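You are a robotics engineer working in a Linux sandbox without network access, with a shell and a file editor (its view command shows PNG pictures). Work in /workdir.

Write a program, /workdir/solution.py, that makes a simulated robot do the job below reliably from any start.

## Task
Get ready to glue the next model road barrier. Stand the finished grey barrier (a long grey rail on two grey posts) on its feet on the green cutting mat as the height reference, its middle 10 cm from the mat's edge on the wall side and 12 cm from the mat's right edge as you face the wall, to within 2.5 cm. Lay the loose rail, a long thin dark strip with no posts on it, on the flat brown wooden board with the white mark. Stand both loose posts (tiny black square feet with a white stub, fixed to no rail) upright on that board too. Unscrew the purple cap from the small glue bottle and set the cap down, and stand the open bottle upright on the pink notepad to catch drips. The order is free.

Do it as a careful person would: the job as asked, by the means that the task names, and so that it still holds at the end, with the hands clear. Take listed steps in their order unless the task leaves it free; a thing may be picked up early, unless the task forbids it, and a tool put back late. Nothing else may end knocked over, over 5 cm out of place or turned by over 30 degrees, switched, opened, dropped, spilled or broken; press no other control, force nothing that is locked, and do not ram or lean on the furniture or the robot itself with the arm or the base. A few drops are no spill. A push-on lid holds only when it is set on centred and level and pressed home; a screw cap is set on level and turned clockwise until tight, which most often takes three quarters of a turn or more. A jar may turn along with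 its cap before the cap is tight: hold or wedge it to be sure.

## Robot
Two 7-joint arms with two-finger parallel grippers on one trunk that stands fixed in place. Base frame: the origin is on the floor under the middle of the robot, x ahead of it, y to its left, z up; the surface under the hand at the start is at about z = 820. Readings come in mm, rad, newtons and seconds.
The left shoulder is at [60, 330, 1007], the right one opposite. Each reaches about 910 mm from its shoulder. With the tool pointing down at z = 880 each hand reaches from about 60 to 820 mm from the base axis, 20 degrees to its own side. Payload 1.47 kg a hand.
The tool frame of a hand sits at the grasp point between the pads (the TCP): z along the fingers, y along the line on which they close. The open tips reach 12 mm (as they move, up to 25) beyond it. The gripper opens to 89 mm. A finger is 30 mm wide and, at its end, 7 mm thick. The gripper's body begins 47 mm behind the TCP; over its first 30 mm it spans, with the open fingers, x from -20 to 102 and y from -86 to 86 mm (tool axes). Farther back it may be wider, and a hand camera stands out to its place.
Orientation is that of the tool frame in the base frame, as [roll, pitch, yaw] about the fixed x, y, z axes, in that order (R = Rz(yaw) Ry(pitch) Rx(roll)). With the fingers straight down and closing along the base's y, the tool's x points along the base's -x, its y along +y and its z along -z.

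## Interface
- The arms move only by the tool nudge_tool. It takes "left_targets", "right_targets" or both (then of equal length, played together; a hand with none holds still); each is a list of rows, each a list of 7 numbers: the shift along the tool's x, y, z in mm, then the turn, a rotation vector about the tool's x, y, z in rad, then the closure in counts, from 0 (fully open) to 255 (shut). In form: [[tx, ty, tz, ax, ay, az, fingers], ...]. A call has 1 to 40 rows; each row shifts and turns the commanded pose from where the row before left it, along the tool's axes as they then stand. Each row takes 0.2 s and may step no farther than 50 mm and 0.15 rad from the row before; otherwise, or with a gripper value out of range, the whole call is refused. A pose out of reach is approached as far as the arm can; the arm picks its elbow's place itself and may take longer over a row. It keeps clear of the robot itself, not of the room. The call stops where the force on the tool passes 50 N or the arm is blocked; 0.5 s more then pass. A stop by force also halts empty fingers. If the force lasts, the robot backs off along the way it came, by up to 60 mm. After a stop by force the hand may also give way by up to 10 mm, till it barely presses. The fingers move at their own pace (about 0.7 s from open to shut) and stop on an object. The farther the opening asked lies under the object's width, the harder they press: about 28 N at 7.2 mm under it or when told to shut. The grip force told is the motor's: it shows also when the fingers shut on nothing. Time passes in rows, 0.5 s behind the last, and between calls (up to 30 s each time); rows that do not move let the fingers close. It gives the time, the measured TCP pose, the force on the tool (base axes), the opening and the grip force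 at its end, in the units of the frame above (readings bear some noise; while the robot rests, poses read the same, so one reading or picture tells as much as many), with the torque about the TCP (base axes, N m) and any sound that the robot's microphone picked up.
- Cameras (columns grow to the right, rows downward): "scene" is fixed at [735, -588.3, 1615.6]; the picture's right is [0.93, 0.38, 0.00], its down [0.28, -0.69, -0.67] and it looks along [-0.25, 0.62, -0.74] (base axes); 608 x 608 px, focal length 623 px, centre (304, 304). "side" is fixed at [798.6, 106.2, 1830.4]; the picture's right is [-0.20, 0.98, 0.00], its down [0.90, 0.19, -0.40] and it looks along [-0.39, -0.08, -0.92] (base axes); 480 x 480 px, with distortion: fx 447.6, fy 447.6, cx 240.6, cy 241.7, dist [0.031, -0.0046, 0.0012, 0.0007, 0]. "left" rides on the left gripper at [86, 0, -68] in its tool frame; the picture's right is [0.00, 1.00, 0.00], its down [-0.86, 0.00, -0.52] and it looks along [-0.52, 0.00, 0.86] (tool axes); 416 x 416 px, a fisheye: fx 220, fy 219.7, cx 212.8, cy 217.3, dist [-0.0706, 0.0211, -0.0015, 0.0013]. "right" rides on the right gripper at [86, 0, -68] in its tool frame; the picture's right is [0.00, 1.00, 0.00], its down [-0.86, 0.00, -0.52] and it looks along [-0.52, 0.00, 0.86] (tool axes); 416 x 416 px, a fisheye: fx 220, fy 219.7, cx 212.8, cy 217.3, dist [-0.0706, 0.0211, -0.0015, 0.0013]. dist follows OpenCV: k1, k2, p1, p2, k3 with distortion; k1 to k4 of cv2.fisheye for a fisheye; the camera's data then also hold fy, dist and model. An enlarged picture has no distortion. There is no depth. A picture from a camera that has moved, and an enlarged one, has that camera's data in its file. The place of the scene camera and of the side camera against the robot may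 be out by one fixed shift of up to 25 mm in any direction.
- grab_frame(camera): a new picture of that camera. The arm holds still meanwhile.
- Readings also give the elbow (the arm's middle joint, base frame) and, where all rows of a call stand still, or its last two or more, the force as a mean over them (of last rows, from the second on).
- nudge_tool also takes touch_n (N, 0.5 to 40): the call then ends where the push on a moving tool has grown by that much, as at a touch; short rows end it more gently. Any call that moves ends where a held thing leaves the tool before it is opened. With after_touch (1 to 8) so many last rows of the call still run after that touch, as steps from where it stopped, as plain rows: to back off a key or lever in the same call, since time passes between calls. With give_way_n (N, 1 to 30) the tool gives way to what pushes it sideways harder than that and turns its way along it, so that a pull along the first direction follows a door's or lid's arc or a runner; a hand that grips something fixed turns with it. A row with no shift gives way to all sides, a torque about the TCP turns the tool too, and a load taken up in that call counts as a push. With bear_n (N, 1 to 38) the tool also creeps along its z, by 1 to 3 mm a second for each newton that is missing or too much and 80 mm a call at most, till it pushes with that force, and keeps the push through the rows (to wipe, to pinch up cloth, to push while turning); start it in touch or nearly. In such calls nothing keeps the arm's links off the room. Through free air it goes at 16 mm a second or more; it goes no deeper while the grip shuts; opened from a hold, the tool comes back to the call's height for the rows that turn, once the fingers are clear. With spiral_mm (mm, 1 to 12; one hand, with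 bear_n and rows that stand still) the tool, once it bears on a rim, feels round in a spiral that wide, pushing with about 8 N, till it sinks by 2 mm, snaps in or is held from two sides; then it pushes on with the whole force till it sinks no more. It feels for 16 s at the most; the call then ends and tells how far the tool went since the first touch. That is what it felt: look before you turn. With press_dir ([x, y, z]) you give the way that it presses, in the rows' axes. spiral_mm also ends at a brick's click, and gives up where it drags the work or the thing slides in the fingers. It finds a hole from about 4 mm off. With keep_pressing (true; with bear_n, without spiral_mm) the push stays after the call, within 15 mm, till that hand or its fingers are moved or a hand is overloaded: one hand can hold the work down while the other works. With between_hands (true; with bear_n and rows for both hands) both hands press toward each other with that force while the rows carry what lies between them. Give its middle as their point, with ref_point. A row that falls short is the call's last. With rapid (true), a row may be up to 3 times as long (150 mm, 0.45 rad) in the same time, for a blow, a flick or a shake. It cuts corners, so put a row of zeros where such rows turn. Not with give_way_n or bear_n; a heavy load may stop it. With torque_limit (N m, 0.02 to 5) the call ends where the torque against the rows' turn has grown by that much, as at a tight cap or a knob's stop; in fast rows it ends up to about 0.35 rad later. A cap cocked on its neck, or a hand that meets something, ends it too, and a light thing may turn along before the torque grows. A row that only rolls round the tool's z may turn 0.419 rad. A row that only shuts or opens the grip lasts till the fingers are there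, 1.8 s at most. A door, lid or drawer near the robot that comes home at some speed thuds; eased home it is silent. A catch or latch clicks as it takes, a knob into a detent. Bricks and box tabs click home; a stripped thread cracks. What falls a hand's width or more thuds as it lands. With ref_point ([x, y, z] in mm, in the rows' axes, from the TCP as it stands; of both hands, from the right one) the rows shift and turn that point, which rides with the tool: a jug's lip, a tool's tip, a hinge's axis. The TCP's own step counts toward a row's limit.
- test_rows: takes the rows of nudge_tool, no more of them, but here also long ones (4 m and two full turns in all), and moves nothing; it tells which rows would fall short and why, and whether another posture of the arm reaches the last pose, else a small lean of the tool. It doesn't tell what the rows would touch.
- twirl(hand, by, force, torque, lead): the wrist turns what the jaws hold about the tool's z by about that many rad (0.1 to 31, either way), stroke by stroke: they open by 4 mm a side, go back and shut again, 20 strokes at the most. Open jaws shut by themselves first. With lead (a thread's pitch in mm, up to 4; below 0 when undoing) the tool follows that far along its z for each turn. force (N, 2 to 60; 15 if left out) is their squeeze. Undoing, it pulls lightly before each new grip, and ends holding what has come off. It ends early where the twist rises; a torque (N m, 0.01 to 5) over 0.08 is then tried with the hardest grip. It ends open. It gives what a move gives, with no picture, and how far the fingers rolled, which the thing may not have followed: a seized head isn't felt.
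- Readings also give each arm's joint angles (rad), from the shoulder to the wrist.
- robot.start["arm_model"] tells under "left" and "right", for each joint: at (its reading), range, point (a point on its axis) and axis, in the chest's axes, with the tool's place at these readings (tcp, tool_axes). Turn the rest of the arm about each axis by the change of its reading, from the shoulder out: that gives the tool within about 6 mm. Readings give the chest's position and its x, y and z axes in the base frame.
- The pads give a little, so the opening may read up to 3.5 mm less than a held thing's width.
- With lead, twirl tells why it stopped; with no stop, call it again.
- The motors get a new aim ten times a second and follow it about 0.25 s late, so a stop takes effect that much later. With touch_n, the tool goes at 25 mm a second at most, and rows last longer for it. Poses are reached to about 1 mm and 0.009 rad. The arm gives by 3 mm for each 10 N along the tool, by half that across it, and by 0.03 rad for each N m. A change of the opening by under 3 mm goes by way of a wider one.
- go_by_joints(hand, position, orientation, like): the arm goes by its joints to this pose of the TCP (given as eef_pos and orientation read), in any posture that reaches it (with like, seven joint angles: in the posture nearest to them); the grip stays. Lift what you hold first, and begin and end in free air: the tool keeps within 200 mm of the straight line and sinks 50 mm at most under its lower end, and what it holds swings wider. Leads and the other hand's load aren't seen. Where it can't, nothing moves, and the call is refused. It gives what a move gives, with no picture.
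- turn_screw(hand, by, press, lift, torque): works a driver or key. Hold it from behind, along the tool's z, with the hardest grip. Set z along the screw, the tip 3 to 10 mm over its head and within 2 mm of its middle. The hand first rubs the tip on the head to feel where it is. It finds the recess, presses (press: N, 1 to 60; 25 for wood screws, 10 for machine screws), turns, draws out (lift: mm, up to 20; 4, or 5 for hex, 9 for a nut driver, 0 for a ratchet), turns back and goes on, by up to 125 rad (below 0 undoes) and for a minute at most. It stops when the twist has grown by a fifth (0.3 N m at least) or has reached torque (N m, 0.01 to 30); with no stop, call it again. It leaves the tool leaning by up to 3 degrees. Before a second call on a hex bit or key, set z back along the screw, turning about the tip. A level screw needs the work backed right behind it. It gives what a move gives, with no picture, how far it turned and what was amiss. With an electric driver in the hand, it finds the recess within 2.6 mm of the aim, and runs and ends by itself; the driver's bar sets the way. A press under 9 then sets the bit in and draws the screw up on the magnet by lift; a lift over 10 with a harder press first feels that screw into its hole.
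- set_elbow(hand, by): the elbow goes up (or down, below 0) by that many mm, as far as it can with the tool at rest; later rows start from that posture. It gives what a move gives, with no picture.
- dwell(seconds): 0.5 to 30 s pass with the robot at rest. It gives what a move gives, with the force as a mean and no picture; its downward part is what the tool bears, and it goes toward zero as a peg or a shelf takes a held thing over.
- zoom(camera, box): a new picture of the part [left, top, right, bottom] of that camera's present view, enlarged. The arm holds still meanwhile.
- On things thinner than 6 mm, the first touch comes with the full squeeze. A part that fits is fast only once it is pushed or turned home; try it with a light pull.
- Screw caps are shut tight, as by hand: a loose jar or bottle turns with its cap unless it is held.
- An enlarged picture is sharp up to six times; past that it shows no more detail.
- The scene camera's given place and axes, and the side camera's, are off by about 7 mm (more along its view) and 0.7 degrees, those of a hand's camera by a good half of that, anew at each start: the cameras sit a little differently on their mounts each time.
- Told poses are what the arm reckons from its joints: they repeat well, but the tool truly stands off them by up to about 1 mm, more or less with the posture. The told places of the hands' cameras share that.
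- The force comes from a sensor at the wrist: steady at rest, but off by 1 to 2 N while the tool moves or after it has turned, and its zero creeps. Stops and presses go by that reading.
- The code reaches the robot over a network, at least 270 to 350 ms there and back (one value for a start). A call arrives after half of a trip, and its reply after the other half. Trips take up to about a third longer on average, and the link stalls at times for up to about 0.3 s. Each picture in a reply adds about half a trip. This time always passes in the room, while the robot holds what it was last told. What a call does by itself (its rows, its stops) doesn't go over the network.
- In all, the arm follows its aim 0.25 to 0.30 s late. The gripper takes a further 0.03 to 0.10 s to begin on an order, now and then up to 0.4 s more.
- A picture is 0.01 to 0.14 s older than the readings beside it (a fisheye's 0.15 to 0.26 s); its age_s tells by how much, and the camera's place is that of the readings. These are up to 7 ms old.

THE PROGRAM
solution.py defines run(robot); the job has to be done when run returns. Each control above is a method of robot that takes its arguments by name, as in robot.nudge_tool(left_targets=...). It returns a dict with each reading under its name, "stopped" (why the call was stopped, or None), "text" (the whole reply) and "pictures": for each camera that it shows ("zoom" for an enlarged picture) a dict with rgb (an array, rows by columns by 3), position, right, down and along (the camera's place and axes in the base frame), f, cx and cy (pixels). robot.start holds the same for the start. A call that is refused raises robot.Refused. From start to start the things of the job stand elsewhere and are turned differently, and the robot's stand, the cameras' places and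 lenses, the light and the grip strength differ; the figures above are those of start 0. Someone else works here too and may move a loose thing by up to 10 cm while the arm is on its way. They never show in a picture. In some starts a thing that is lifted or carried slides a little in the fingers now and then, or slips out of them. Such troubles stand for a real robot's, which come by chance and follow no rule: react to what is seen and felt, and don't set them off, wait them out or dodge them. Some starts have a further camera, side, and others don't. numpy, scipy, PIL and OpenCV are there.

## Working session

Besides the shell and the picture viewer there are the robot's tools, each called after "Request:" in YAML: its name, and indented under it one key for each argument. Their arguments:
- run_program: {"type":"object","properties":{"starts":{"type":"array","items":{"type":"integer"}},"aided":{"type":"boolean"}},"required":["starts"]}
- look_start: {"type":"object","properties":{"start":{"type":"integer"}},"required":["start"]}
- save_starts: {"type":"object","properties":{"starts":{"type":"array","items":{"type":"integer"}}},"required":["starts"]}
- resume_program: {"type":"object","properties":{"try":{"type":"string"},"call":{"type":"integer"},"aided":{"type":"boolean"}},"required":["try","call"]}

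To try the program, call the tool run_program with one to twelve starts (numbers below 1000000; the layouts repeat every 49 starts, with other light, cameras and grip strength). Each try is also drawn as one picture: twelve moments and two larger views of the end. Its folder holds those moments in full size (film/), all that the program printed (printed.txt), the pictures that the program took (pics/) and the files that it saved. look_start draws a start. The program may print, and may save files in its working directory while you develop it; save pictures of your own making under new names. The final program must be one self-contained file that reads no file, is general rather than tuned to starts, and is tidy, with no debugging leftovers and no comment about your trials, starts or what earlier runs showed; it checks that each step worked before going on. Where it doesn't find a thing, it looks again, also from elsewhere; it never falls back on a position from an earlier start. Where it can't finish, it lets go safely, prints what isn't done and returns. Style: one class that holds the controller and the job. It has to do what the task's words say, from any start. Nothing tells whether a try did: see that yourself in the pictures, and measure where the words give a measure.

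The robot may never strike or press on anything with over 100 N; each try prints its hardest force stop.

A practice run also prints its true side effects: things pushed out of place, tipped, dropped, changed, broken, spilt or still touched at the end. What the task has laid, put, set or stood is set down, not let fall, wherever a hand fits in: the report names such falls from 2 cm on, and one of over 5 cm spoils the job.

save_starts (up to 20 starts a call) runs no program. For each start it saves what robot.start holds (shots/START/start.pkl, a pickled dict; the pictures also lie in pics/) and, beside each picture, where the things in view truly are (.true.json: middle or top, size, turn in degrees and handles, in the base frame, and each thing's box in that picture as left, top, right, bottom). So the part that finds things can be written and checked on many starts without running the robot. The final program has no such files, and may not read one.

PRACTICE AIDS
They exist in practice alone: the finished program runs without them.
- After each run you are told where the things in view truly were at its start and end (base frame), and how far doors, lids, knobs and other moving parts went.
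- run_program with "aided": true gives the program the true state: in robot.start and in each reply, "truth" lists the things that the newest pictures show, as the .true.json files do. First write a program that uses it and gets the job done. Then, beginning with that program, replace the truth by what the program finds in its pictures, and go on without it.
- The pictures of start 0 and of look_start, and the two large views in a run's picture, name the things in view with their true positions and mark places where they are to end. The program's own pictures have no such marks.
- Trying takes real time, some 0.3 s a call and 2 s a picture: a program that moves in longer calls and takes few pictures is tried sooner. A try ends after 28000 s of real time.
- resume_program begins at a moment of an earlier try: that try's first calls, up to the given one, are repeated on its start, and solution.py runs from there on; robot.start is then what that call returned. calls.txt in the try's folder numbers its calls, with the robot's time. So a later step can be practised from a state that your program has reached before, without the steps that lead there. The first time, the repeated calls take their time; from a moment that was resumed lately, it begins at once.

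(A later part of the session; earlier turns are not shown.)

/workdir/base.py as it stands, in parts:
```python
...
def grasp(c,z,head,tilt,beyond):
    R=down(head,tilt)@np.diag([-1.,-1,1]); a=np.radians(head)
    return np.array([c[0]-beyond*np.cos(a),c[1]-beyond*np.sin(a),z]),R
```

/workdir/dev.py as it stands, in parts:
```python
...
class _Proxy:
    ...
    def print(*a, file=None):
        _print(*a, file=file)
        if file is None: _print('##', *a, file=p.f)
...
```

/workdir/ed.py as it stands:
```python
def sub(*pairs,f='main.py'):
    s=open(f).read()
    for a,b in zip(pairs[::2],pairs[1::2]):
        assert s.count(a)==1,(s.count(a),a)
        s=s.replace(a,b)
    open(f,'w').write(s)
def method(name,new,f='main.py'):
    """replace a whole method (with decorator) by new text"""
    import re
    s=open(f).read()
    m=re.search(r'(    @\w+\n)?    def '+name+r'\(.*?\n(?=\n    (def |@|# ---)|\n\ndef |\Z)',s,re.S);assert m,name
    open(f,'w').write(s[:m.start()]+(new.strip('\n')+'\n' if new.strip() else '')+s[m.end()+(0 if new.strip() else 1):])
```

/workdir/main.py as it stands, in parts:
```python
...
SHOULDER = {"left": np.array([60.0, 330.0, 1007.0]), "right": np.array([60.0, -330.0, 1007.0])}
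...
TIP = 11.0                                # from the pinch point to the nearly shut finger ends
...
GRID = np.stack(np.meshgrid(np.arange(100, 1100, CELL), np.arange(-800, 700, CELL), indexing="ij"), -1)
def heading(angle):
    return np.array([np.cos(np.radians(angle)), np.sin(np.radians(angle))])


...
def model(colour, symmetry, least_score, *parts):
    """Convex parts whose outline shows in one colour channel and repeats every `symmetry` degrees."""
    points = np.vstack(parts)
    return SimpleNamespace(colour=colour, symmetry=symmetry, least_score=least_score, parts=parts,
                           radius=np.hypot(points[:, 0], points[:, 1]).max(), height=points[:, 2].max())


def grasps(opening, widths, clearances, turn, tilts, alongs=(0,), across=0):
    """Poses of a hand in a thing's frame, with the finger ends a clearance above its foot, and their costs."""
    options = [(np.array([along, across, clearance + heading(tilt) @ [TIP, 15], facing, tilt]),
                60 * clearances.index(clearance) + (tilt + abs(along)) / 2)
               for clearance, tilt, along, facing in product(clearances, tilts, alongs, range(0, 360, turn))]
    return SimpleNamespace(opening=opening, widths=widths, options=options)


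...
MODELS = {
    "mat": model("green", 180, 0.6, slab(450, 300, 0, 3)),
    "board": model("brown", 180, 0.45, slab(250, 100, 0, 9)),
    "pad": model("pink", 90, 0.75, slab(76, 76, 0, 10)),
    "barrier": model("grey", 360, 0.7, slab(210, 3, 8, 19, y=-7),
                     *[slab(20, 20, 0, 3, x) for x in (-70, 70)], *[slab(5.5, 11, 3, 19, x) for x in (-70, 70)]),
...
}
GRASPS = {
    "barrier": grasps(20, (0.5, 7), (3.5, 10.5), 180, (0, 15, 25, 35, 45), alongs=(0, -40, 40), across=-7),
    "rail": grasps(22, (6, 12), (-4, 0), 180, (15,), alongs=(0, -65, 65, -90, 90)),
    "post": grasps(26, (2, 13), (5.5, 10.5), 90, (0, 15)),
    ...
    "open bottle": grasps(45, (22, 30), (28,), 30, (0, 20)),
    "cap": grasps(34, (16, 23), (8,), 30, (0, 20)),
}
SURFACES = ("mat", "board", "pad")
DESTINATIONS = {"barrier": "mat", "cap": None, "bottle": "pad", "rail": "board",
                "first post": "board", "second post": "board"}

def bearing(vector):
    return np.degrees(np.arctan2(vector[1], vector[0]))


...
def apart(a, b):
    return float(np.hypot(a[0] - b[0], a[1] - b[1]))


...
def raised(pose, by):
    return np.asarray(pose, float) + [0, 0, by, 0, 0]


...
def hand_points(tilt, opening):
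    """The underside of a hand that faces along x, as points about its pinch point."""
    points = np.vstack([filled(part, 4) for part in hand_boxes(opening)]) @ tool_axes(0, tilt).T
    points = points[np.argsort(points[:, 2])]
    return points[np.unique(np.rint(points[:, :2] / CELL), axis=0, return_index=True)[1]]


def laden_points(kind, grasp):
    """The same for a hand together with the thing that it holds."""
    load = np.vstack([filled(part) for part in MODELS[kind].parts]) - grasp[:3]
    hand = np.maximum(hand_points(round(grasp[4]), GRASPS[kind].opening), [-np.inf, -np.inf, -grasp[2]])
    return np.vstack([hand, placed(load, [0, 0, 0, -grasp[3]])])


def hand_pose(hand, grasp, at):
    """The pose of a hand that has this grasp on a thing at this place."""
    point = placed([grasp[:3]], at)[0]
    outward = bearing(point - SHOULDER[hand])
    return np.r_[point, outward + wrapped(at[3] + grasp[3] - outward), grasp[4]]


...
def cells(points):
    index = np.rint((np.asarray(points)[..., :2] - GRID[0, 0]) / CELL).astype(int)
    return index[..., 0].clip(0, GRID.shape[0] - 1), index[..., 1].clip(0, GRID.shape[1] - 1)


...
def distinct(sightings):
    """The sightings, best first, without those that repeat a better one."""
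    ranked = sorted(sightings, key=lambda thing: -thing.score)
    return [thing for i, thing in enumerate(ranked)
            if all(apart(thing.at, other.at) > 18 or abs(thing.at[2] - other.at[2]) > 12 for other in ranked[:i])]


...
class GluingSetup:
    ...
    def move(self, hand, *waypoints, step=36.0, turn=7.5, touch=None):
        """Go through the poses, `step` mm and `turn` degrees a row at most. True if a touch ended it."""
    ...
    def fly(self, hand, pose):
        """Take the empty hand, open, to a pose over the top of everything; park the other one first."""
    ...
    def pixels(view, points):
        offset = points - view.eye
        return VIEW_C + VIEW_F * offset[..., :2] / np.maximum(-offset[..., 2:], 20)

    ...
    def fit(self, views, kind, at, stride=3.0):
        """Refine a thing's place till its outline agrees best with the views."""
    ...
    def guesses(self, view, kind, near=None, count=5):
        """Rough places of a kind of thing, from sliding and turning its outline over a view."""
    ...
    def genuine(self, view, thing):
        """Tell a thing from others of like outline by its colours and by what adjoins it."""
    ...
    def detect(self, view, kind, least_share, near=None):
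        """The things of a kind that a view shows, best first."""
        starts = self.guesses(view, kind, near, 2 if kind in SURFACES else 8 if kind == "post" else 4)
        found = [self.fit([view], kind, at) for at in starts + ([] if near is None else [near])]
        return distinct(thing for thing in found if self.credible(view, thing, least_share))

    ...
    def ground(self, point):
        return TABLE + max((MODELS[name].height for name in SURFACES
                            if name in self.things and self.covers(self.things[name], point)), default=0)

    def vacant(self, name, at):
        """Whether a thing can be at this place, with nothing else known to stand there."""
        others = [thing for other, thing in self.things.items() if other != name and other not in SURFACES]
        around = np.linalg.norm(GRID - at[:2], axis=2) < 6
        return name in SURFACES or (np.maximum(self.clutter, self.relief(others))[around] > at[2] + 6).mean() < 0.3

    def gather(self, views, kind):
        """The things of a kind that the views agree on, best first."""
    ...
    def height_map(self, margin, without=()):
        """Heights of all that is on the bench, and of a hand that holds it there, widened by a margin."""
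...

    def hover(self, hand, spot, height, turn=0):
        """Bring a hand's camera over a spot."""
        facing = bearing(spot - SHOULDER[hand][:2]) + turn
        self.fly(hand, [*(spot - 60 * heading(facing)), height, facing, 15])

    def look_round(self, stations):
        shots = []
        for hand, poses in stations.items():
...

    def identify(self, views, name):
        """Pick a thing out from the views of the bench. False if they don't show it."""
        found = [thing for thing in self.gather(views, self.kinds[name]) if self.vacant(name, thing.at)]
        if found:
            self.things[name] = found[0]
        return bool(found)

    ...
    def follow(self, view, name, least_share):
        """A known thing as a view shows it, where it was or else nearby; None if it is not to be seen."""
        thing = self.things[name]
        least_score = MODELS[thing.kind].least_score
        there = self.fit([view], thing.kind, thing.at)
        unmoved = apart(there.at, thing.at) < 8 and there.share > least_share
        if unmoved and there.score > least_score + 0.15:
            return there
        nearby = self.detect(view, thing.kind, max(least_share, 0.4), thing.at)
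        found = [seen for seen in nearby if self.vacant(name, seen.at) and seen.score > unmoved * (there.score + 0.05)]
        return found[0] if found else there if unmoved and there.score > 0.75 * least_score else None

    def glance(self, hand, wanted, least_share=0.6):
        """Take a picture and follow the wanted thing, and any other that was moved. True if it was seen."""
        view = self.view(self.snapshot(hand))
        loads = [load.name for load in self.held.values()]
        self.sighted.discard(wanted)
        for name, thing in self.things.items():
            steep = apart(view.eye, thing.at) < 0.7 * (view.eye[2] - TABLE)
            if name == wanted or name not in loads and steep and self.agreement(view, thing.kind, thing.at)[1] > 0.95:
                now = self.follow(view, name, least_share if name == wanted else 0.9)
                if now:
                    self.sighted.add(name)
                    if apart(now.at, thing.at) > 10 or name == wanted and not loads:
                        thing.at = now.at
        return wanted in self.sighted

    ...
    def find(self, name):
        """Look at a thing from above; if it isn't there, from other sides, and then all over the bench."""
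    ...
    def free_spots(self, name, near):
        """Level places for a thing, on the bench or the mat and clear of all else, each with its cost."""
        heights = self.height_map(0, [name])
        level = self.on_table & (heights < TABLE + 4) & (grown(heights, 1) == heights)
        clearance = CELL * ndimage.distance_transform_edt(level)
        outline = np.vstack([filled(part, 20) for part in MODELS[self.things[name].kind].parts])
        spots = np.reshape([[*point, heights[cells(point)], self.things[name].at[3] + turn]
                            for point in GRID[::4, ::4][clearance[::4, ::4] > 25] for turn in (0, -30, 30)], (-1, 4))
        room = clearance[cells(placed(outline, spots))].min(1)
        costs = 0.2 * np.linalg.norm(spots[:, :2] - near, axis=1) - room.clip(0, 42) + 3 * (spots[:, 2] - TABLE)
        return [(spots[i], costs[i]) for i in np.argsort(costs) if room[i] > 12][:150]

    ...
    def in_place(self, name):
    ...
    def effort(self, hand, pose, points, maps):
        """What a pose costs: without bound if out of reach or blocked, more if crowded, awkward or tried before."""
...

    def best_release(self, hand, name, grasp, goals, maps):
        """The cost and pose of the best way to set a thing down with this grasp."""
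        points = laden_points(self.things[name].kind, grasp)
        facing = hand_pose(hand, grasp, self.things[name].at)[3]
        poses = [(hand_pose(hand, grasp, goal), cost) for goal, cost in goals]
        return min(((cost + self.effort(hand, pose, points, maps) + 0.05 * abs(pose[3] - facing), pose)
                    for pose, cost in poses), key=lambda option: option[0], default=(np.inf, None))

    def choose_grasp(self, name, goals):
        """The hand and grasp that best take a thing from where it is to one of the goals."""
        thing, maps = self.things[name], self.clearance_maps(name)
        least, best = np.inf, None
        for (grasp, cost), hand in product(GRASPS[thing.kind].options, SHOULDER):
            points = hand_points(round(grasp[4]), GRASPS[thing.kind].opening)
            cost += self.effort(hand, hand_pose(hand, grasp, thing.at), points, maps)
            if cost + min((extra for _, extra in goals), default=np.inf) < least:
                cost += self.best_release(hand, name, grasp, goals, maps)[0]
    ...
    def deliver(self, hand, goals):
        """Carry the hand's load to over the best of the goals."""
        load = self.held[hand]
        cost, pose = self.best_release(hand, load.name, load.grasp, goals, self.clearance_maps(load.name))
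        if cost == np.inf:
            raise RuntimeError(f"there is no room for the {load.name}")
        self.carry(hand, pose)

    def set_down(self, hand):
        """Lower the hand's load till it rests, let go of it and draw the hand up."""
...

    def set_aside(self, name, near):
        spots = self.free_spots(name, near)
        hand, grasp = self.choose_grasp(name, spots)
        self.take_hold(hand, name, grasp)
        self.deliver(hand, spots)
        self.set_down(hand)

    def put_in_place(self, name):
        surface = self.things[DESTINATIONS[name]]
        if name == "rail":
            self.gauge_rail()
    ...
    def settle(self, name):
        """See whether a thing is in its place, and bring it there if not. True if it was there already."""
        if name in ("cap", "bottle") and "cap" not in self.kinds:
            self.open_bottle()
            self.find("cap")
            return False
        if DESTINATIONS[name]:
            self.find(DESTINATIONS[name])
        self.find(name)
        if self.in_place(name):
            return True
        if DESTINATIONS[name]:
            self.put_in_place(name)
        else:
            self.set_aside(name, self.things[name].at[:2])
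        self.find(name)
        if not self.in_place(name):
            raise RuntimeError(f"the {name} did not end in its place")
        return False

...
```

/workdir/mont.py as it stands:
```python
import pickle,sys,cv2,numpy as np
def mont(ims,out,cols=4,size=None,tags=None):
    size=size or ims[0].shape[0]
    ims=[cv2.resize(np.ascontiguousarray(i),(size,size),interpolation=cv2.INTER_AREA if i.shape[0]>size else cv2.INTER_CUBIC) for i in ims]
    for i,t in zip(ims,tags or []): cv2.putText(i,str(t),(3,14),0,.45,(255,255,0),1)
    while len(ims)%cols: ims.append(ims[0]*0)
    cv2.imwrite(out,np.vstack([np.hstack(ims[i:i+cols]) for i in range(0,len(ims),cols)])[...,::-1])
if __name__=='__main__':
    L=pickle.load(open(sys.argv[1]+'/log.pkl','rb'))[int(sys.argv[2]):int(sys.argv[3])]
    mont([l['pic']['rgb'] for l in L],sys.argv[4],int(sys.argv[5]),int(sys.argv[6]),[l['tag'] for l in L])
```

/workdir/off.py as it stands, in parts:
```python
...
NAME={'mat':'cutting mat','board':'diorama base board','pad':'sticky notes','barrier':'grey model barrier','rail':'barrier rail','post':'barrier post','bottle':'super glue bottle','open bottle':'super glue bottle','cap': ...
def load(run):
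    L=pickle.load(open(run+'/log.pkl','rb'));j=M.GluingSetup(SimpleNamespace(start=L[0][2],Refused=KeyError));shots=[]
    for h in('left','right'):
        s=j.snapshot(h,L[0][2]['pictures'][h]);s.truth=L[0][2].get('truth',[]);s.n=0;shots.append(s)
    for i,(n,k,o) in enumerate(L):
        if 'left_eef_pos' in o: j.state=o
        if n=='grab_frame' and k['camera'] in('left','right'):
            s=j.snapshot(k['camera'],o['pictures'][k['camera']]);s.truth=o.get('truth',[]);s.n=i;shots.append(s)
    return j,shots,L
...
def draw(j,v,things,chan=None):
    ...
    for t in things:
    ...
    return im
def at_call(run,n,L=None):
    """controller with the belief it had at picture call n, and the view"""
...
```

```bash
cd /workdir && cp main.py my/main_v6.py && cat > e8.py <<'EOF'
from ed import *
method('hover','''
    def hover(self, hand, spot, height, turn=0):
        """Bring a hand's camera over a spot, or as near as the arm goes with ease."""
        outward = bearing(spot - SHOULDER[hand][:2])
        eye = SHOULDER[hand][:2] + min(apart(spot, SHOULDER[hand]), 760) * heading(outward)
        self.fly(hand, [*(eye - 60 * heading(outward + turn)), height, outward + turn, 15])
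''')
sub('''def grasps(opening, widths, clearances, turn, tilts, alongs=(0,), across=0):
    """Poses of a hand in a thing's frame, with the finger ends a clearance above its foot, and their costs."""
    options = [(np.array([along, across, clearance + heading(tilt) @ [TIP, 15], facing, tilt]),
                60 * clearances.index(clearance) + (tilt + abs(along)) / 2)
               for clearance, tilt, along, facing in product(clearances, tilts, alongs, range(0, 360, turn))]
''','''def fallen(shape, angle):
    """The model of a thing that has toppled by an angle, turned so that its top points along x."""
    parts = [Rotation.from_euler("xz", [angle, 90], degrees=True).apply(part) for part in shape.parts]
    origin = [0.4 * shape.height, 0, np.vstack(parts)[:, 2].min()]
    return model(shape.colour, 360, shape.least_score, *[part - origin for part in parts])


def grasps(opening, widths, clearances, turn, tilts, xs=(0,), ys=(0,)):
    """Poses of a hand in a thing's frame, with the finger ends a clearance above its foot, and their costs."""
    options = [(np.array([x, y, clearance + heading(abs(tilt)) @ [TIP, 15], facing, tilt]),
                60 * clearances.index(clearance) + (tilt + abs(x)) / 2)
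               for clearance, tilt, x, y, facing in product(clearances, tilts, xs, ys, range(0, 360, turn))]
''',
'alongs=(0, -40, 40), across=-7)','xs=(0, -40, 40), ys=(-7,))','alongs=(0, -65, 65, -90, 90)','xs=(0, -65, 65, -90, 90)',
'''GRASPS = {
''','''FALLEN = {"fallen " + kind: fallen(MODELS[kind], angle)
          for kind, angle in (("barrier", 95), ("post", 110), ("open bottle", 90))}
MODELS.update(FALLEN)
GRASPS = {
''',
'''    "cap": grasps(34, (16, 23), (8,), 30, (0, 20)),
''','''    "cap": grasps(34, (16, 23), (8,), 30, (0, 20)),
    "fallen barrier": grasps(34, (16, 23), (5,), 180, (-25,), ys=(-70, 70)),
    "fallen post": grasps(34, (3, 23), (1.5,), 180, (-25,), xs=(2,)),
    "fallen open bottle": grasps(45, (22, 30), (1.5,), 180, (-25,)),
''',
'''SURFACES = (''','''RIGHTING = np.array([0, 0, 0, 0, 90])     # the change of a hand's pose that stands a fallen thing up
SURFACES = (''',
'''        spots = np.reshape([[*point, heights[cells(point)], self.things[name].at[3] + turn]
                            for point in GRID[::4, ::4][clearance[::4, ::4] > 25] for turn in (0, -30, 30)], (-1, 4))
''','''        yaws = range(-90, 91, 30) if thing.kind in FALLEN else thing.at[3] + np.array([0, -30, 30])
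        spots = np.reshape([[*point, heights[cells(point)], yaw]
                            for point in GRID[::4, ::4][clearance[::4, ::4] > 25] for yaw in yaws], (-1, 4))
''',
'''        heights = self.height_map(0, [name])
        level =''','''        thing, heights = self.things[name], self.height_map(0, [name])
        level =''',
'''for part in MODELS[self.things[name].kind].parts])''','''for part in MODELS[thing.kind].parts])''',
'''if room[i] > 12][:150]''','''if room[i] > 12][:50 * len(yaws)]''',
'''        self.deliver(hand, spots)
        self.set_down(hand)
''','''        self.deliver(hand, spots)
        if self.things[name].kind in FALLEN and grasp[3] == 0:
            self.move(hand, raised(self.pose[hand], 20), raised(self.pose[hand], 20) + RIGHTING)
            self.things[name].kind = self.kinds[name]
        self.set_down(hand)
''',
'''    def set_aside(self, name, near):
''','''    def set_aside(self, name, near):
        """Put a thing on a free spot. A fallen one is stood up there, or else laid so that it can be."""
''',
'''        self.find(name)
        if self.in_place(name):
            return True
''','''        self.find(name)
        for _ in range(2):
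            if self.things[name].kind in FALLEN:
                self.set_aside(name, self.things[name].at[:2])
                self.find(name)
        if self.things[name].kind in FALLEN:
            raise RuntimeError(f"the {name} does not stand up")
        if self.in_place(name):
            return True
''',
'''        nearby = self.detect(view, thing.kind, max(least_share, 0.4), thing.at)
''','''        nearby = distinct(seen for kind in self.postures(name)
                          for seen in self.detect(view, kind, max(least_share, 0.4), thing.at))
''',
'''                    if apart(now.at, thing.at) > 10 or name == wanted and not loads:
                        thing.at = now.at
''','''                    if apart(now.at, thing.at) > 10 or now.kind != thing.kind or name == wanted and not loads:
                        thing.at, thing.kind = now.at, now.kind
''',
'''        found = [thing for thing in self.gather(views, self.kinds[name]) if self.vacant(name, thing.at)]
''','''        found = distinct(thing for kind in self.postures(name) for thing in self.gather(views, kind)
                         if self.vacant(name, thing.at))
''',
'''    def identify(self, views, name):''','''    def postures(self, name):
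        """The kinds as which a thing may show: since it was last seen, it may have toppled."""
        kind = self.kinds[name]
        return [kind, "fallen " + kind] if name in self.things and "fallen " + kind in FALLEN else [kind]

    def identify(self, views, name):''')
method('best_release','''
    def best_release(self, hand, name, grasp, goals, maps):
        """The cost and pose of the best way to set a thing down with this grasp."""
        thing = self.things[name]
        points, facing = laden_points(thing.kind, grasp), hand_pose(hand, grasp, thing.at)[3]
        options = [(np.inf, None)]
        for goal, cost in goals:
            pose = hand_pose(hand, grasp, goal)
            cost += self.effort(hand, pose, points, maps) + 0.05 * abs(pose[3] - facing)
            if thing.kind in FALLEN:
                # Only a hand that faces the top of a fallen thing can lean over far enough to right it.
                righted = raised(pose, 2) + RIGHTING
                cost += 300 if grasp[3] else self.effort(hand, righted, hand_points(round(righted[4]), 45), maps)
            options.append((cost, pose))
        return min(options, key=lambda option: option[0])
''')
EOF
python e8.py && cat > f1.py <<'EOF'
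"""posture scores at the true place for each picture in which a thing is wanted: f1.py runs"""
from off import *
for run in sorted(sum((glob.glob(a) for a in sys.argv[2:]),[])):
  L=pickle.load(open(run+'/log.pkl','rb'));seen={}
  for i,(n,k,o) in enumerate(L):
    if n!='grab_frame' or not o['where'][1] or sys.argv[1] not in o['where'][1] or 'glance' not in o['where'][0]: continue
    things,held,_,kinds,_=pickle.loads(o['belief']);name=o['where'][1];t=things[name]
    if 'fallen '+kinds[name] not in M.FALLEN: continue
    T=min([x for x in o['truth'] if x['name']==NAME[kinds[name]]],key=lambda x:M.apart(x['centre'],t.at),default=None)
    if T is None: continue
    key=(tuple(T['centre']),o['where'][0][2]);seen[key]=seen.get(key,0)+1
    if seen[key]>2: continue
    j,v=at_call(run,i,L);out=[]
    for kind in j.postures(name):
        near=np.r_[T['centre'][:2],j.ground(np.array(T['centre'])),t.at[3]]
        F=[j.fit([v],kind,a) for a in j.guesses(v,kind,near,6)+[near] if M.apart(a,near)<50];f=max(F,key=lambda f:f.score)
        out.append(f"{kind}: {f.score:.2f} sh {f.share:.2f} {'G' if j.genuine(v,f) else '-'} {f.at-np.r_[T['centre'][:2],0,0]}")
    print(run[5:],i,o['where'][0][2][:4],'tilt',T['tilt'],'yaw',T['yaw'],*out,sep=' | ')
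EOF
sed -i "s/^def load(run):/NAME.update({'fallen '+k:v for k,v in NAME.items()})\ndef load(run):/" off.py; python f1.py barrier 'runs/016*' | cut -c1-190;  python f1.py bottle 'runs/016*' runs/018_start24 | cut -c1-190
```

```text
016_start51 | 18 | find | tilt | 0 | yaw | -90.0 | barrier: 0.90 sh 1.00 G [ -0.2   0.2 820.  270.2] | fallen barrier: 0.64 sh 1.00 G [  1.1   0.4 820.  180.1]
016_start51 | 21 | take | tilt | 0 | yaw | -90.0 | barrier: 0.92 sh 0.94 G [ -0.3   0.3 820.  270.2] | fallen barrier: 0.61 sh 1.00 G [  0.9   1.9 820.  180.2]
016_start51 | 34 | find | tilt | 93 | yaw | -91.0 | barrier: 0.67 sh 1.00 - [  6.7  -0.5 820.  -91.2] | fallen barrier: 0.90 sh 1.00 G [  1.8  -0.2 820.  178.9]
016_start51 | 36 | find | tilt | 93 | yaw | -91.0 | barrier: 0.69 sh 1.00 G [  5.   -1.2 820.  268.9] | fallen barrier: 0.89 sh 1.00 G [  0.9  -0.6 820.  178.9]
016_start51 | 269 | take | tilt | 93 | yaw | -91.0 | barrier: 0.55 sh 0.93 G [  0.9  -1.2 820.  269.1] | fallen barrier: 0.91 sh 1.00 G [  1.6   0.7 820.  179. ]
016_start51 | 284 | take | tilt | 93 | yaw | -91.0 | barrier: 0.55 sh 0.92 G [  1.1  -1.2 820.  269.2] | fallen barrier: 0.90 sh 0.99 G [  1.6   0.4 820.  179. ]
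016_start51 | 326 | take | tilt | 93 | yaw | -92.0 | barrier: 0.55 sh 0.94 G [  1.4  -0.8 820.  268.9] | fallen barrier: 0.90 sh 1.00 G [  2.    0.6 820.  178.6]
016_start51 | 330 | find | tilt | 93 | yaw | -92.0 | barrier: 0.75 sh 1.00 - [  8.4   1.2 820.  268.5] | fallen barrier: 0.88 sh 1.00 G [  0.8   1.5 820.  178.6]
016_start51 | 332 | find | tilt | 93 | yaw | -92.0 | barrier: 0.74 sh 1.00 - [  6.9   1.1 820.  268.6] | fallen barrier: 0.89 sh 1.00 G [  0.8   1.8 820.  178.6]
016_start53 | 19 | find | tilt | 0 | yaw | -90.0 | barrier: 0.89 sh 1.00 G [  0.4   0.  820.  269.7] | fallen barrier: 0.60 sh 1.00 G [  1.6  -0.5 820.  179.9]
016_start53 | 21 | take | tilt | 0 | yaw | -90.0 | barrier: 0.90 sh 1.00 G [ -0.6   0.7 820.  269.7] | fallen barrier: 0.61 sh 1.00 G [  0.6   2.1 820.  180. ]
016_start53 | 34 | find | tilt | 90 | yaw | -131.0 | barrier: 0.56 sh 1.00 G [  0.7  -1.8 820.  229.8] | fallen barrier: 0.87 sh 1.00 G [  1.2   0.8 820.  139.6]
016_start53 | 36 | find | tilt | 90 | yaw | -131.0 | barrier: 0.60 sh 1.00 G [  0.5  -0.3 820.  229.8] | fallen barrier: 0.86 sh 1.00 G [  1.2   2.1 820.  139.4]
016_start55 | 21 | find | tilt | 0 | yaw | -90.0 | barrier: 0.89 sh 1.00 G [  0.3  -1.  820.  269.6] | fallen barrier: 0.65 sh 1.00 G [  1.4  -2.1 820.  179.6]
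016_start55 | 24 | take | tilt | 0 | yaw | -90.0 | barrier: 0.88 sh 1.00 G [  0.5   1.6 820.  269.1] | fallen barrier: 0.65 sh 1.00 G [  1.9   1.3 820.  179. ]
016_start55 | 28 | find | tilt | 0 | yaw | -90.0 | barrier: 0.89 sh 1.00 G [  0.2  -0.2 820.  269.2] | fallen barrier: 0.64 sh 1.00 G [  1.2  -0.4 820.  179.1]
016_start55 | 30 | take | tilt | 0 | yaw | -90.0 | barrier: 0.90 sh 0.92 G [  0.2   1.4 820.  269.2] | fallen barrier: 0.63 sh 0.97 G [  1.6   2.9 820.  179.1]
016_start55 | 216 | find | tilt | 93 | yaw | -90.0 | barrier: 0.53 sh 1.00 G [  3.1  -3.  820.  269.5] | fallen barrier: 0.90 sh 1.00 G [  2.7  -2.4 820.  179.4]
016_start55 | 218 | take | tilt | 93 | yaw | -90.0 | barrier: 0.54 sh 0.91 G [  1.9  -1.3 820.  269.5] | fallen barrier: 0.90 sh 0.96 G [  2.4  -0.2 820.  179.5]
016_start55 | 231 | find | tilt | 93 | yaw | -90.0 | barrier: 0.53 sh 1.00 G [  3.1  -4.5 820.  269.5] | fallen barrier: 0.90 sh 1.00 G [  3.   -2.2 820.  179.4]
016_start55 | 233 | take | tilt | 93 | yaw | -90.0 | barrier: 0.54 sh 0.92 G [  1.6  -0.9 820.  269.6] | fallen barrier: 0.91 sh 0.97 G [  2.1   0.4 820.  179.5]
016_start55 | 504 | find | tilt | 93 | yaw | -90.0 | barrier: 0.53 sh 1.00 G [  2.9  -2.7 820.  269.1] | fallen barrier: 0.90 sh 1.00 G [  2.6  -1.1 820.  179.4]
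016_start55 | 506 | take | tilt | 93 | yaw | -90.0 | barrier: 0.53 sh 0.91 G [  1.7   0.  820.  269.3] | fallen barrier: 0.91 sh 0.96 G [  2.3   0.8 820.  179.5]
016_start57 | 18 | find | tilt | 0 | yaw | -90.0 | barrier: 0.89 sh 1.00 G [  0.6   0.3 820.  270. ] | fallen barrier: 0.66 sh 1.00 G [  1.3  -0.5 820.  180. ]
016_start57 | 21 | take | tilt | 0 | yaw | -90.0 | barrier: 0.90 sh 0.77 G [ -0.4  -0.6 820.  269.9] | fallen barrier: 0.63 sh 0.81 G [  1.2   2.1 820.  180. ]
016_start57 | 34 | find | tilt | 90 | yaw | -148.0 | barrier: 0.55 sh 1.00 G [  2.4   0.4 823.  211.5] | fallen barrier: 0.86 sh 1.00 G [  2.8   0.4 823.  121.6]
016_start57 | 36 | find | tilt | 90 | yaw | -148.0 | barrier: 0.59 sh 1.00 G [  1.9   0.3 823.  211.9] | fallen barrier: 0.86 sh 1.00 G [  1.4  -0.2 823.  121.6]
016_start59 | 18 | find | tilt | 0 | yaw | -90.0 | barrier: 0.89 sh 1.00 G [ -0.9   0.6 820.  270.2] | fallen barrier: 0.66 sh 1.00 G [ -0.    0.7 820.  180.1]
016_start59 | 21 | take | tilt | 0 | yaw | -90.0 | barrier: 0.90 sh 0.81 G [ -0.7  -1.2 820.  270.3] | fallen barrier: 0.64 sh 0.85 G [  0.8   1.1 820.  180. ]
016_start59 | 36 | find | tilt | 91 | yaw | -142.0 | barrier: 0.59 sh 1.00 G [   0.9   -1.4  820.  -141.4] | fallen barrier: 0.87 sh 1.00 G [  1.1   0.3 820.  128.1]
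016_start59 | 38 | find | tilt | 91 | yaw | -142.0 | barrier: 0.59 sh 1.00 G [  -0.5   -2.3  820.  -141.3] | fallen barrier: 0.85 sh 1.00 G [ -0.4  -0.8 820.  128.2]
016_start59 | 266 | take | tilt | 91 | yaw | -142.0 | barrier: 0.54 sh 0.92 G [ -1.1  -1.1 820.  218.2] | fallen barrier: 0.86 sh 0.96 G [  0.5  -0.4 820.  128.1]
016_start59 | 279 | find | tilt | 91 | yaw | -140.0 | barrier: 0.54 sh 1.00 G [ -0.7  -0.8 820.  220.3] | fallen barrier: 0.87 sh 1.00 G [  1.4   0.6 820.  130. ]
016_start59 | 281 | take | tilt | 91 | yaw | -140.0 | barrier: 0.52 sh 0.98 G [ -0.5  -0.3 820.  220.1] | fallen barrier: 0.86 sh 1.00 G [  0.7   0.3 820.  130. ]
016_start59 | 350 | find | tilt | 91 | yaw | -140.0 | barrier: 0.56 sh 1.00 G [  1.6   0.9 820.  220.2] | fallen barrier: 0.87 sh 1.00 G [  1.7   1.  820.  130. ]
016_start59 | 352 | take | tilt | 91 | yaw | -140.0 | barrier: 0.52 sh 0.97 G [ -0.7  -0.9 820.  220.1] | fallen barrier: 0.86 sh 1.00 G [  0.8  -0.3 820.  130. ]
016_start59 | 408 | find | tilt | 91 | yaw | -142.0 | barrier: 0.56 sh 1.00 G [  1.    0.1 820.  218.8] | fallen barrier: 0.87 sh 1.00 G [  1.6   0.5 820.  128.4]
016_start59 | 410 | take | tilt | 91 | yaw | -142.0 | barrier: 0.52 sh 0.96 G [ -0.5  -1.3 820.  218.3] | fallen barrier: 0.86 sh 1.00 G [  1.3  -0.3 820.  128.4]
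016_start59 | 414 | find | tilt | 91 | yaw | -142.0 | barrier: 0.56 sh 1.00 G [  1.2   0.3 820.  218.8] | fallen barrier: 0.87 sh 1.00 G [  1.3   0.4 820.  128.4]
016_start59 | 416 | take | tilt | 91 | yaw | -142.0 | barrier: 0.56 sh 0.96 G [ -0.8  -1.3 820.  218.6] | fallen barrier: 0.86 sh 0.99 G [  1.1  -0.2 820.  128.4]
016_start62 | 18 | find | tilt | 0 | yaw | -90.0 | barrier: 0.91 sh 1.00 G [ -0.2   0.3 820.  270.1] | fallen barrier: 0.63 sh 1.00 G [  0.7   0.7 820.  180. ]
016_start62 | 21 | take | tilt | 0 | yaw | -90.0 | barrier: 0.91 sh 0.81 G [ -0.3  -0.5 820.  270.1] | fallen barrier: 0.65 sh 0.86 G [  0.9   2.1 820.  180. ]
016_start62 | 35 | find | tilt | 0 | yaw | -88.0 | barrier: 0.88 sh 0.90 G [  0.3   1.  820.  271.6] | fallen barrier: 0.62 sh 0.91 G [ -1.    1.8 820.  181.9]
016_start62 | 37 | take | tilt | 0 | yaw | -89.0 | barrier: 0.91 sh 0.64 G [ -0.5   0.1 820.  271.1] | fallen barrier: 0.57 sh 0.63 G [ -5.5   0.8 820.  184.3]
016_start62 | 237 | take | tilt | 0 | yaw | -89.0 | barrier: 0.92 sh 0.81 G [ -0.1   0.1 820.  270.9] | fallen barrier: 0.65 sh 0.85 G [  1.2   2.1 820.  180.8]
016_start62 | 250 | find | tilt | 0 | yaw | -130.0 | barrier: 0.84 sh 1.00 G [ -0.    0.4 823.  229.9] | fallen barrier: 0.62 sh 1.00 G [  0.5  -0.2 823.  139.9]
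016_start62 | 531 | find | tilt | 0 | yaw | -130.0 | barrier: 0.84 sh 1.00 G [ -0.    0.5 823.  229.9] | fallen barrier: 0.64 sh 1.00 G [  0.   -0.4 823.  139.8]
016_start51 | 131 | find | tilt | 0 | yaw | -90.0 | open bottle: 0.71 sh 1.00 G [ -8.2   5.3 820.    0. ] | fallen open bottle: 0.54 sh 1.00 G [  4.4  -2.9 820.  328.4]
016_start51 | 133 | take | tilt | 0 | yaw | -90.0 | open bottle: 0.54 sh 1.00 G [ -1.2   0.6 820.    0. ] | fallen open bottle: 0.54 sh 1.00 G [-14.    7.6 820.  331.2]
016_start51 | 137 | find | tilt | 0 | yaw | -90.0 | open bottle: 0.77 sh 1.00 G [ -6.5   4.5 820.    0. ] | fallen open bottle: 0.52 sh 1.00 G [  6.8  -4.8 820.  325.1]
016_start51 | 139 | take | tilt | 0 | yaw | -90.0 | open bottle: 0.54 sh 1.00 G [ -1.5  -0.2 820.    0. ] | fallen open bottle: 0.53 sh 1.00 G [-16.2  -1.3 820.    3.6]
016_start51 | 310 | take | tilt | 90 | yaw | 0.0 | open bottle: 0.30 sh 0.65 G [ -0.1 -34.1 820.    0. ] | fallen open bottle: 0.64 sh 1.00 G [ -0.2  22.4 820.   92.5]
016_start51 | 314 | find | tilt | 90 | yaw | 0.0 | open bottle: 0.63 sh 1.00 G [  0.9  27.6 820.    0. ] | fallen open bottle: 0.71 sh 1.00 G [  0.3  10.1 820.  270.8]
016_start51 | 316 | take | tilt | 90 | yaw | 0.0 | open bottle: 0.33 sh 0.62 G [ -0.8 -35.  820.    0. ] | fallen open bottle: 0.64 sh 1.00 G [ -0.1  21.9 820.   92.2]
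016_start51 | 366 | find | tilt | 90 | yaw | 0.0 | open bottle: 0.63 sh 1.00 G [  0.4  27.7 820.    0. ] | fallen open bottle: 0.67 sh 1.00 G [  0.2  22.6 820.   92. ]
016_start53 | 106 | take | tilt | 0 | yaw | -89.0 | open bottle: 0.75 sh 1.00 G [ -0.2   0.1 820.    0. ] | fallen open bottle: 0.61 sh 1.00 G [-10.1  -0.3 820.   -2.1]
016_start53 | 119 | take | tilt | 90 | yaw | 6.0 | open bottle: 0.29 sh 1.00 G [  9.1  21.4 820.    0. ] | fallen open bottle: 0.63 sh 1.00 G [  2.5   9.2 830.  286.2]
016_start53 | 272 | take | tilt | 90 | yaw | 6.0 | open bottle: 0.30 sh 1.00 G [ 22.9  -5.2 830.    0. ] | fallen open bottle: 0.61 sh 1.00 G [  2.6   9.6 830.  287. ]
016_start53 | 276 | find | tilt | 90 | yaw | 6.0 | open bottle: 0.61 sh 1.00 G [ -2.6  27.9 820.    0. ] | fallen open bottle: 0.92 sh 1.00 G [ -0.5  10.9 830.  277.2]
016_start53 | 364 | find | tilt | 90 | yaw | 6.0 | open bottle: 0.56 sh 1.00 G [  0.2   7.7 830.    0. ] | fallen open bottle: 0.94 sh 1.00 G [ -0.5  10.7 830.  277.4]
016_start57 | 109 | take | tilt | 0 | yaw | -89.0 | open bottle: 0.86 sh 1.00 G [ -0.5  -0.4 820.    0. ] | fallen open bottle: 0.57 sh 1.00 G [-16.2  12.1 820.  137. ]
016_start57 | 122 | take | tilt | 90 | yaw | -21.0 | open bottle: 0.29 sh 1.00 G [ 21.1  -0.5 830.    0. ] | fallen open bottle: 0.52 sh 1.00 G [ 10.1   8.1 830.  270.1]
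016_start57 | 294 | take | tilt | 90 | yaw | -21.0 | open bottle: 0.28 sh 1.00 G [ 21.4  -0.9 830.    0. ] | fallen open bottle: 0.46 sh 1.00 G [  0.8  19.2 820.   67.6]
016_start57 | 298 | find | tilt | 90 | yaw | -21.0 | open bottle: 0.54 sh 1.00 G [  4.6   7.5 830.    0. ] | fallen open bottle: 0.95 sh 1.00 G [  4.5  10.4 830.  249.3]
016_start57 | 399 | find | tilt | 90 | yaw | -21.0 | open bottle: 0.54 sh 1.00 G [  2.9   6.3 830.    0. ] | fallen open bottle: 0.95 sh 1.00 G [  4.5  10.4 830.  249.2]
016_start59 | 107 | take | tilt | 0 | yaw | -90.0 | open bottle: 0.72 sh 1.00 G [ -1.8   3.6 820.    0. ] | fallen open bottle: 0.65 sh 1.00 G [-12.8  23.3 820.  118.9]
016_start59 | 120 | take | tilt | 0 | yaw | -81.0 | open bottle: 0.70 sh 1.00 G [ -0.6   1.1 820.    0. ] | fallen open bottle: 0.67 sh 1.00 G [ -4.5   6.9 820.  297.5]
016_start59 | 133 | find | tilt | 0 | yaw | -75.0 | open bottle: 0.90 sh 1.00 G [   0.4    1.2  830.  -353.3] | fallen open bottle: 0.39 sh 1.00 G [  -7.8   -0.   830.  -342.4]
016_start62 | 85 | take | tilt | 0 | yaw | -90.0 | open bottle: 0.80 sh 1.00 G [ -0.8   0.1 820.    0. ] | fallen open bottle: 0.72 sh 1.00 G [-19.2 -10.1 820.  208.4]
016_start62 | 98 | take | tilt | 90 | yaw | -27.0 | open bottle: 0.30 sh 1.00 G [  7.1 -26.  820.    0. ] | fallen open bottle: 0.89 sh 1.00 G [ -5.6  -9.4 820.   63.1]
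016_start62 | 257 | take | tilt | 90 | yaw | -27.0 | open bottle: 0.31 sh 1.00 G [  6.8 -25.3 820.    0. ] | fallen open bottle: 0.89 sh 1.00 G [ -5.5  -9.2 820.   63.3]
016_start62 | 262 | find | tilt | 90 | yaw | -27.0 | open bottle: 0.64 sh 1.00 G [-12.  -24.6 820.    0. ] | fallen open bottle: 0.94 sh 1.00 G [ -4.7  -9.  820.   63.1]
016_start62 | 395 | find | tilt | 90 | yaw | -27.0 | open bottle: 0.64 sh 1.00 G [-11.8 -24.9 820.    0. ] | fallen open bottle: 0.95 sh 1.00 G [ -4.8  -9.1 820.   63.1]
018_start24 | 97 | take | tilt | 0 | yaw | -90.0 | open bottle: 0.77 sh 1.00 G [  2.3  -0.2 820.    0. ] | fallen open bottle: 0.71 sh 1.00 G [-16.4 -11.  820.  209.8]
018_start24 | 111 | find | tilt | 90 | yaw | -123.0 | open bottle: 0.44 sh 1.00 G [ 26.5 -11.2 820.    0. ] | fallen open bottle: 0.75 sh 1.00 G [  7.7  -5.1 820.  146.4]
018_start24 | 113 | find | tilt | 90 | yaw | -123.0 | open bottle: 0.52 sh 1.00 G [ 26.6 -11.3 820.    0. ] | fallen open bottle: 0.75 sh 1.00 G [  9.1  -3.8 820.  146.6]
018_start24 | 205 | take | tilt | 90 | yaw | -123.0 | open bottle: 0.36 sh 1.00 G [ 22.  -10.5 820.    0. ] | fallen open bottle: 0.69 sh 1.00 G [  4.   -3.3 820.  148.9]
018_start24 | 211 | take | tilt | 90 | yaw | -123.0 | open bottle: 0.51 sh 1.00 G [ 19.6 -15.  820.    0. ] | fallen open bottle: 0.63 sh 1.00 G [  0.4  -2.7 820.  149.6]
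```

```bash
cd /workdir && cat > v3.py <<'EOF'
"""v3.py run call ... : best posture fit near the true place"""
from off import *
ims=[];tags=[]
for a in sys.argv[1:]:
    if not a[0].isdigit(): run=a;L=pickle.load(open(run+'/log.pkl','rb'));continue
    n=next(i for i in range(int(a),len(L)) if L[i][0]=="grab_frame");j,v=at_call(run,n,L);name=j.wanted;t=j.things[name]
    T=min([x for x in j.truth if x['name']==NAME[t.kind]],key=lambda x:M.apart(x['centre'],t.at));kind=j.postures(name)[T['tilt']>45]
    near=np.r_[T['centre'][:2],j.ground(np.array(T['centre'])),t.at[3]]
    f=max([j.fit([v],kind,a) for a in j.guesses(v,kind,near,6)+[near,near*[1,1,1,0]+[0,0,0,T['yaw']-90],near*[1,1,1,0]+[0,0,0,T['yaw']+90]] if M.apart(a,near)<50],key=lambda f:f.score)
    print(n,name,'true',T['centre'],T['yaw'],T['tilt'],T['foot_top_z'],'->',f.kind,f.at,round(f.score,2),round(f.share,2),j.genuine(v,f))
    u,w=j.pixels(v,f.at[:3]+[0,0,M.MODELS[kind].height/2]).astype(int);R=int(min(370,max(M.MODELS[kind].radius,M.MODELS[kind].height/2)*260/(v.eye[2]-830)+25));u,w=np.clip([u,w],R,740-R);c=np.s_[w-R:w+R,u-R:u+R]
    ims+=[draw(j,v,[])[c],draw(j,v,[f],M.MODELS[t.kind].colour)[c]];tags+=[n,name]
mont(ims,"my/a.png",4 if len(ims)<9 else 6,330 if len(ims)<9 else 250,tags)
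EOF
python v3.py runs/016_start51 310 314 runs/016_start53 119 276 runs/018_start24 111 211 97 runs/016_start59 107 120
```

```text
310 bottle true [372.0, -268.0, 834.0] 0.0 90 [815.0, 852.0] -> fallen open bottle [ 371.8 -245.6  820.    92.5] 0.64 1.0 True
314 bottle true [372.0, -268.0, 834.0] 0.0 90 [815.0, 852.0] -> fallen open bottle [ 372.3 -257.9  820.   270.8] 0.71 1.0 True
119 bottle true [394.0, -458.0, 843.0] 6.0 90 [825.0, 862.0] -> fallen open bottle [ 396.5 -448.8  830.   286.2] 0.63 1.0 True
276 bottle true [394.0, -458.0, 843.0] 6.0 90 [825.0, 862.0] -> fallen open bottle [ 393.5 -447.1  830.   277.2] 0.92 1.0 True
111 bottle true [358.0, -373.0, 834.0] -123.0 90 [819.0, 848.0] -> fallen open bottle [ 365.9 -378.2  820.  -213.2] 0.75 1.0 True
211 bottle true [358.0, -373.0, 834.0] -123.0 90 [819.0, 848.0] -> fallen open bottle [ 358.5 -375.8  820.  -210.1] 0.63 1.0 True
97 bottle true [532.0, -110.0, 862.0] -90.0 0 [820.0, 905.0] -> open bottle [ 534.3 -110.2  820.     0. ] 0.77 1.0 True
107 bottle true [530.0, -160.0, 862.0] -90.0 0 [820.0, 905.0] -> open bottle [ 528.2 -156.4  820.     0. ] 0.72 1.0 True
120 bottle true [539.0, -444.0, 862.0] -81.0 0 [820.0, 905.0] -> open bottle [ 538.3 -442.7  820.  -171. ] 0.7 1.0 True
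```

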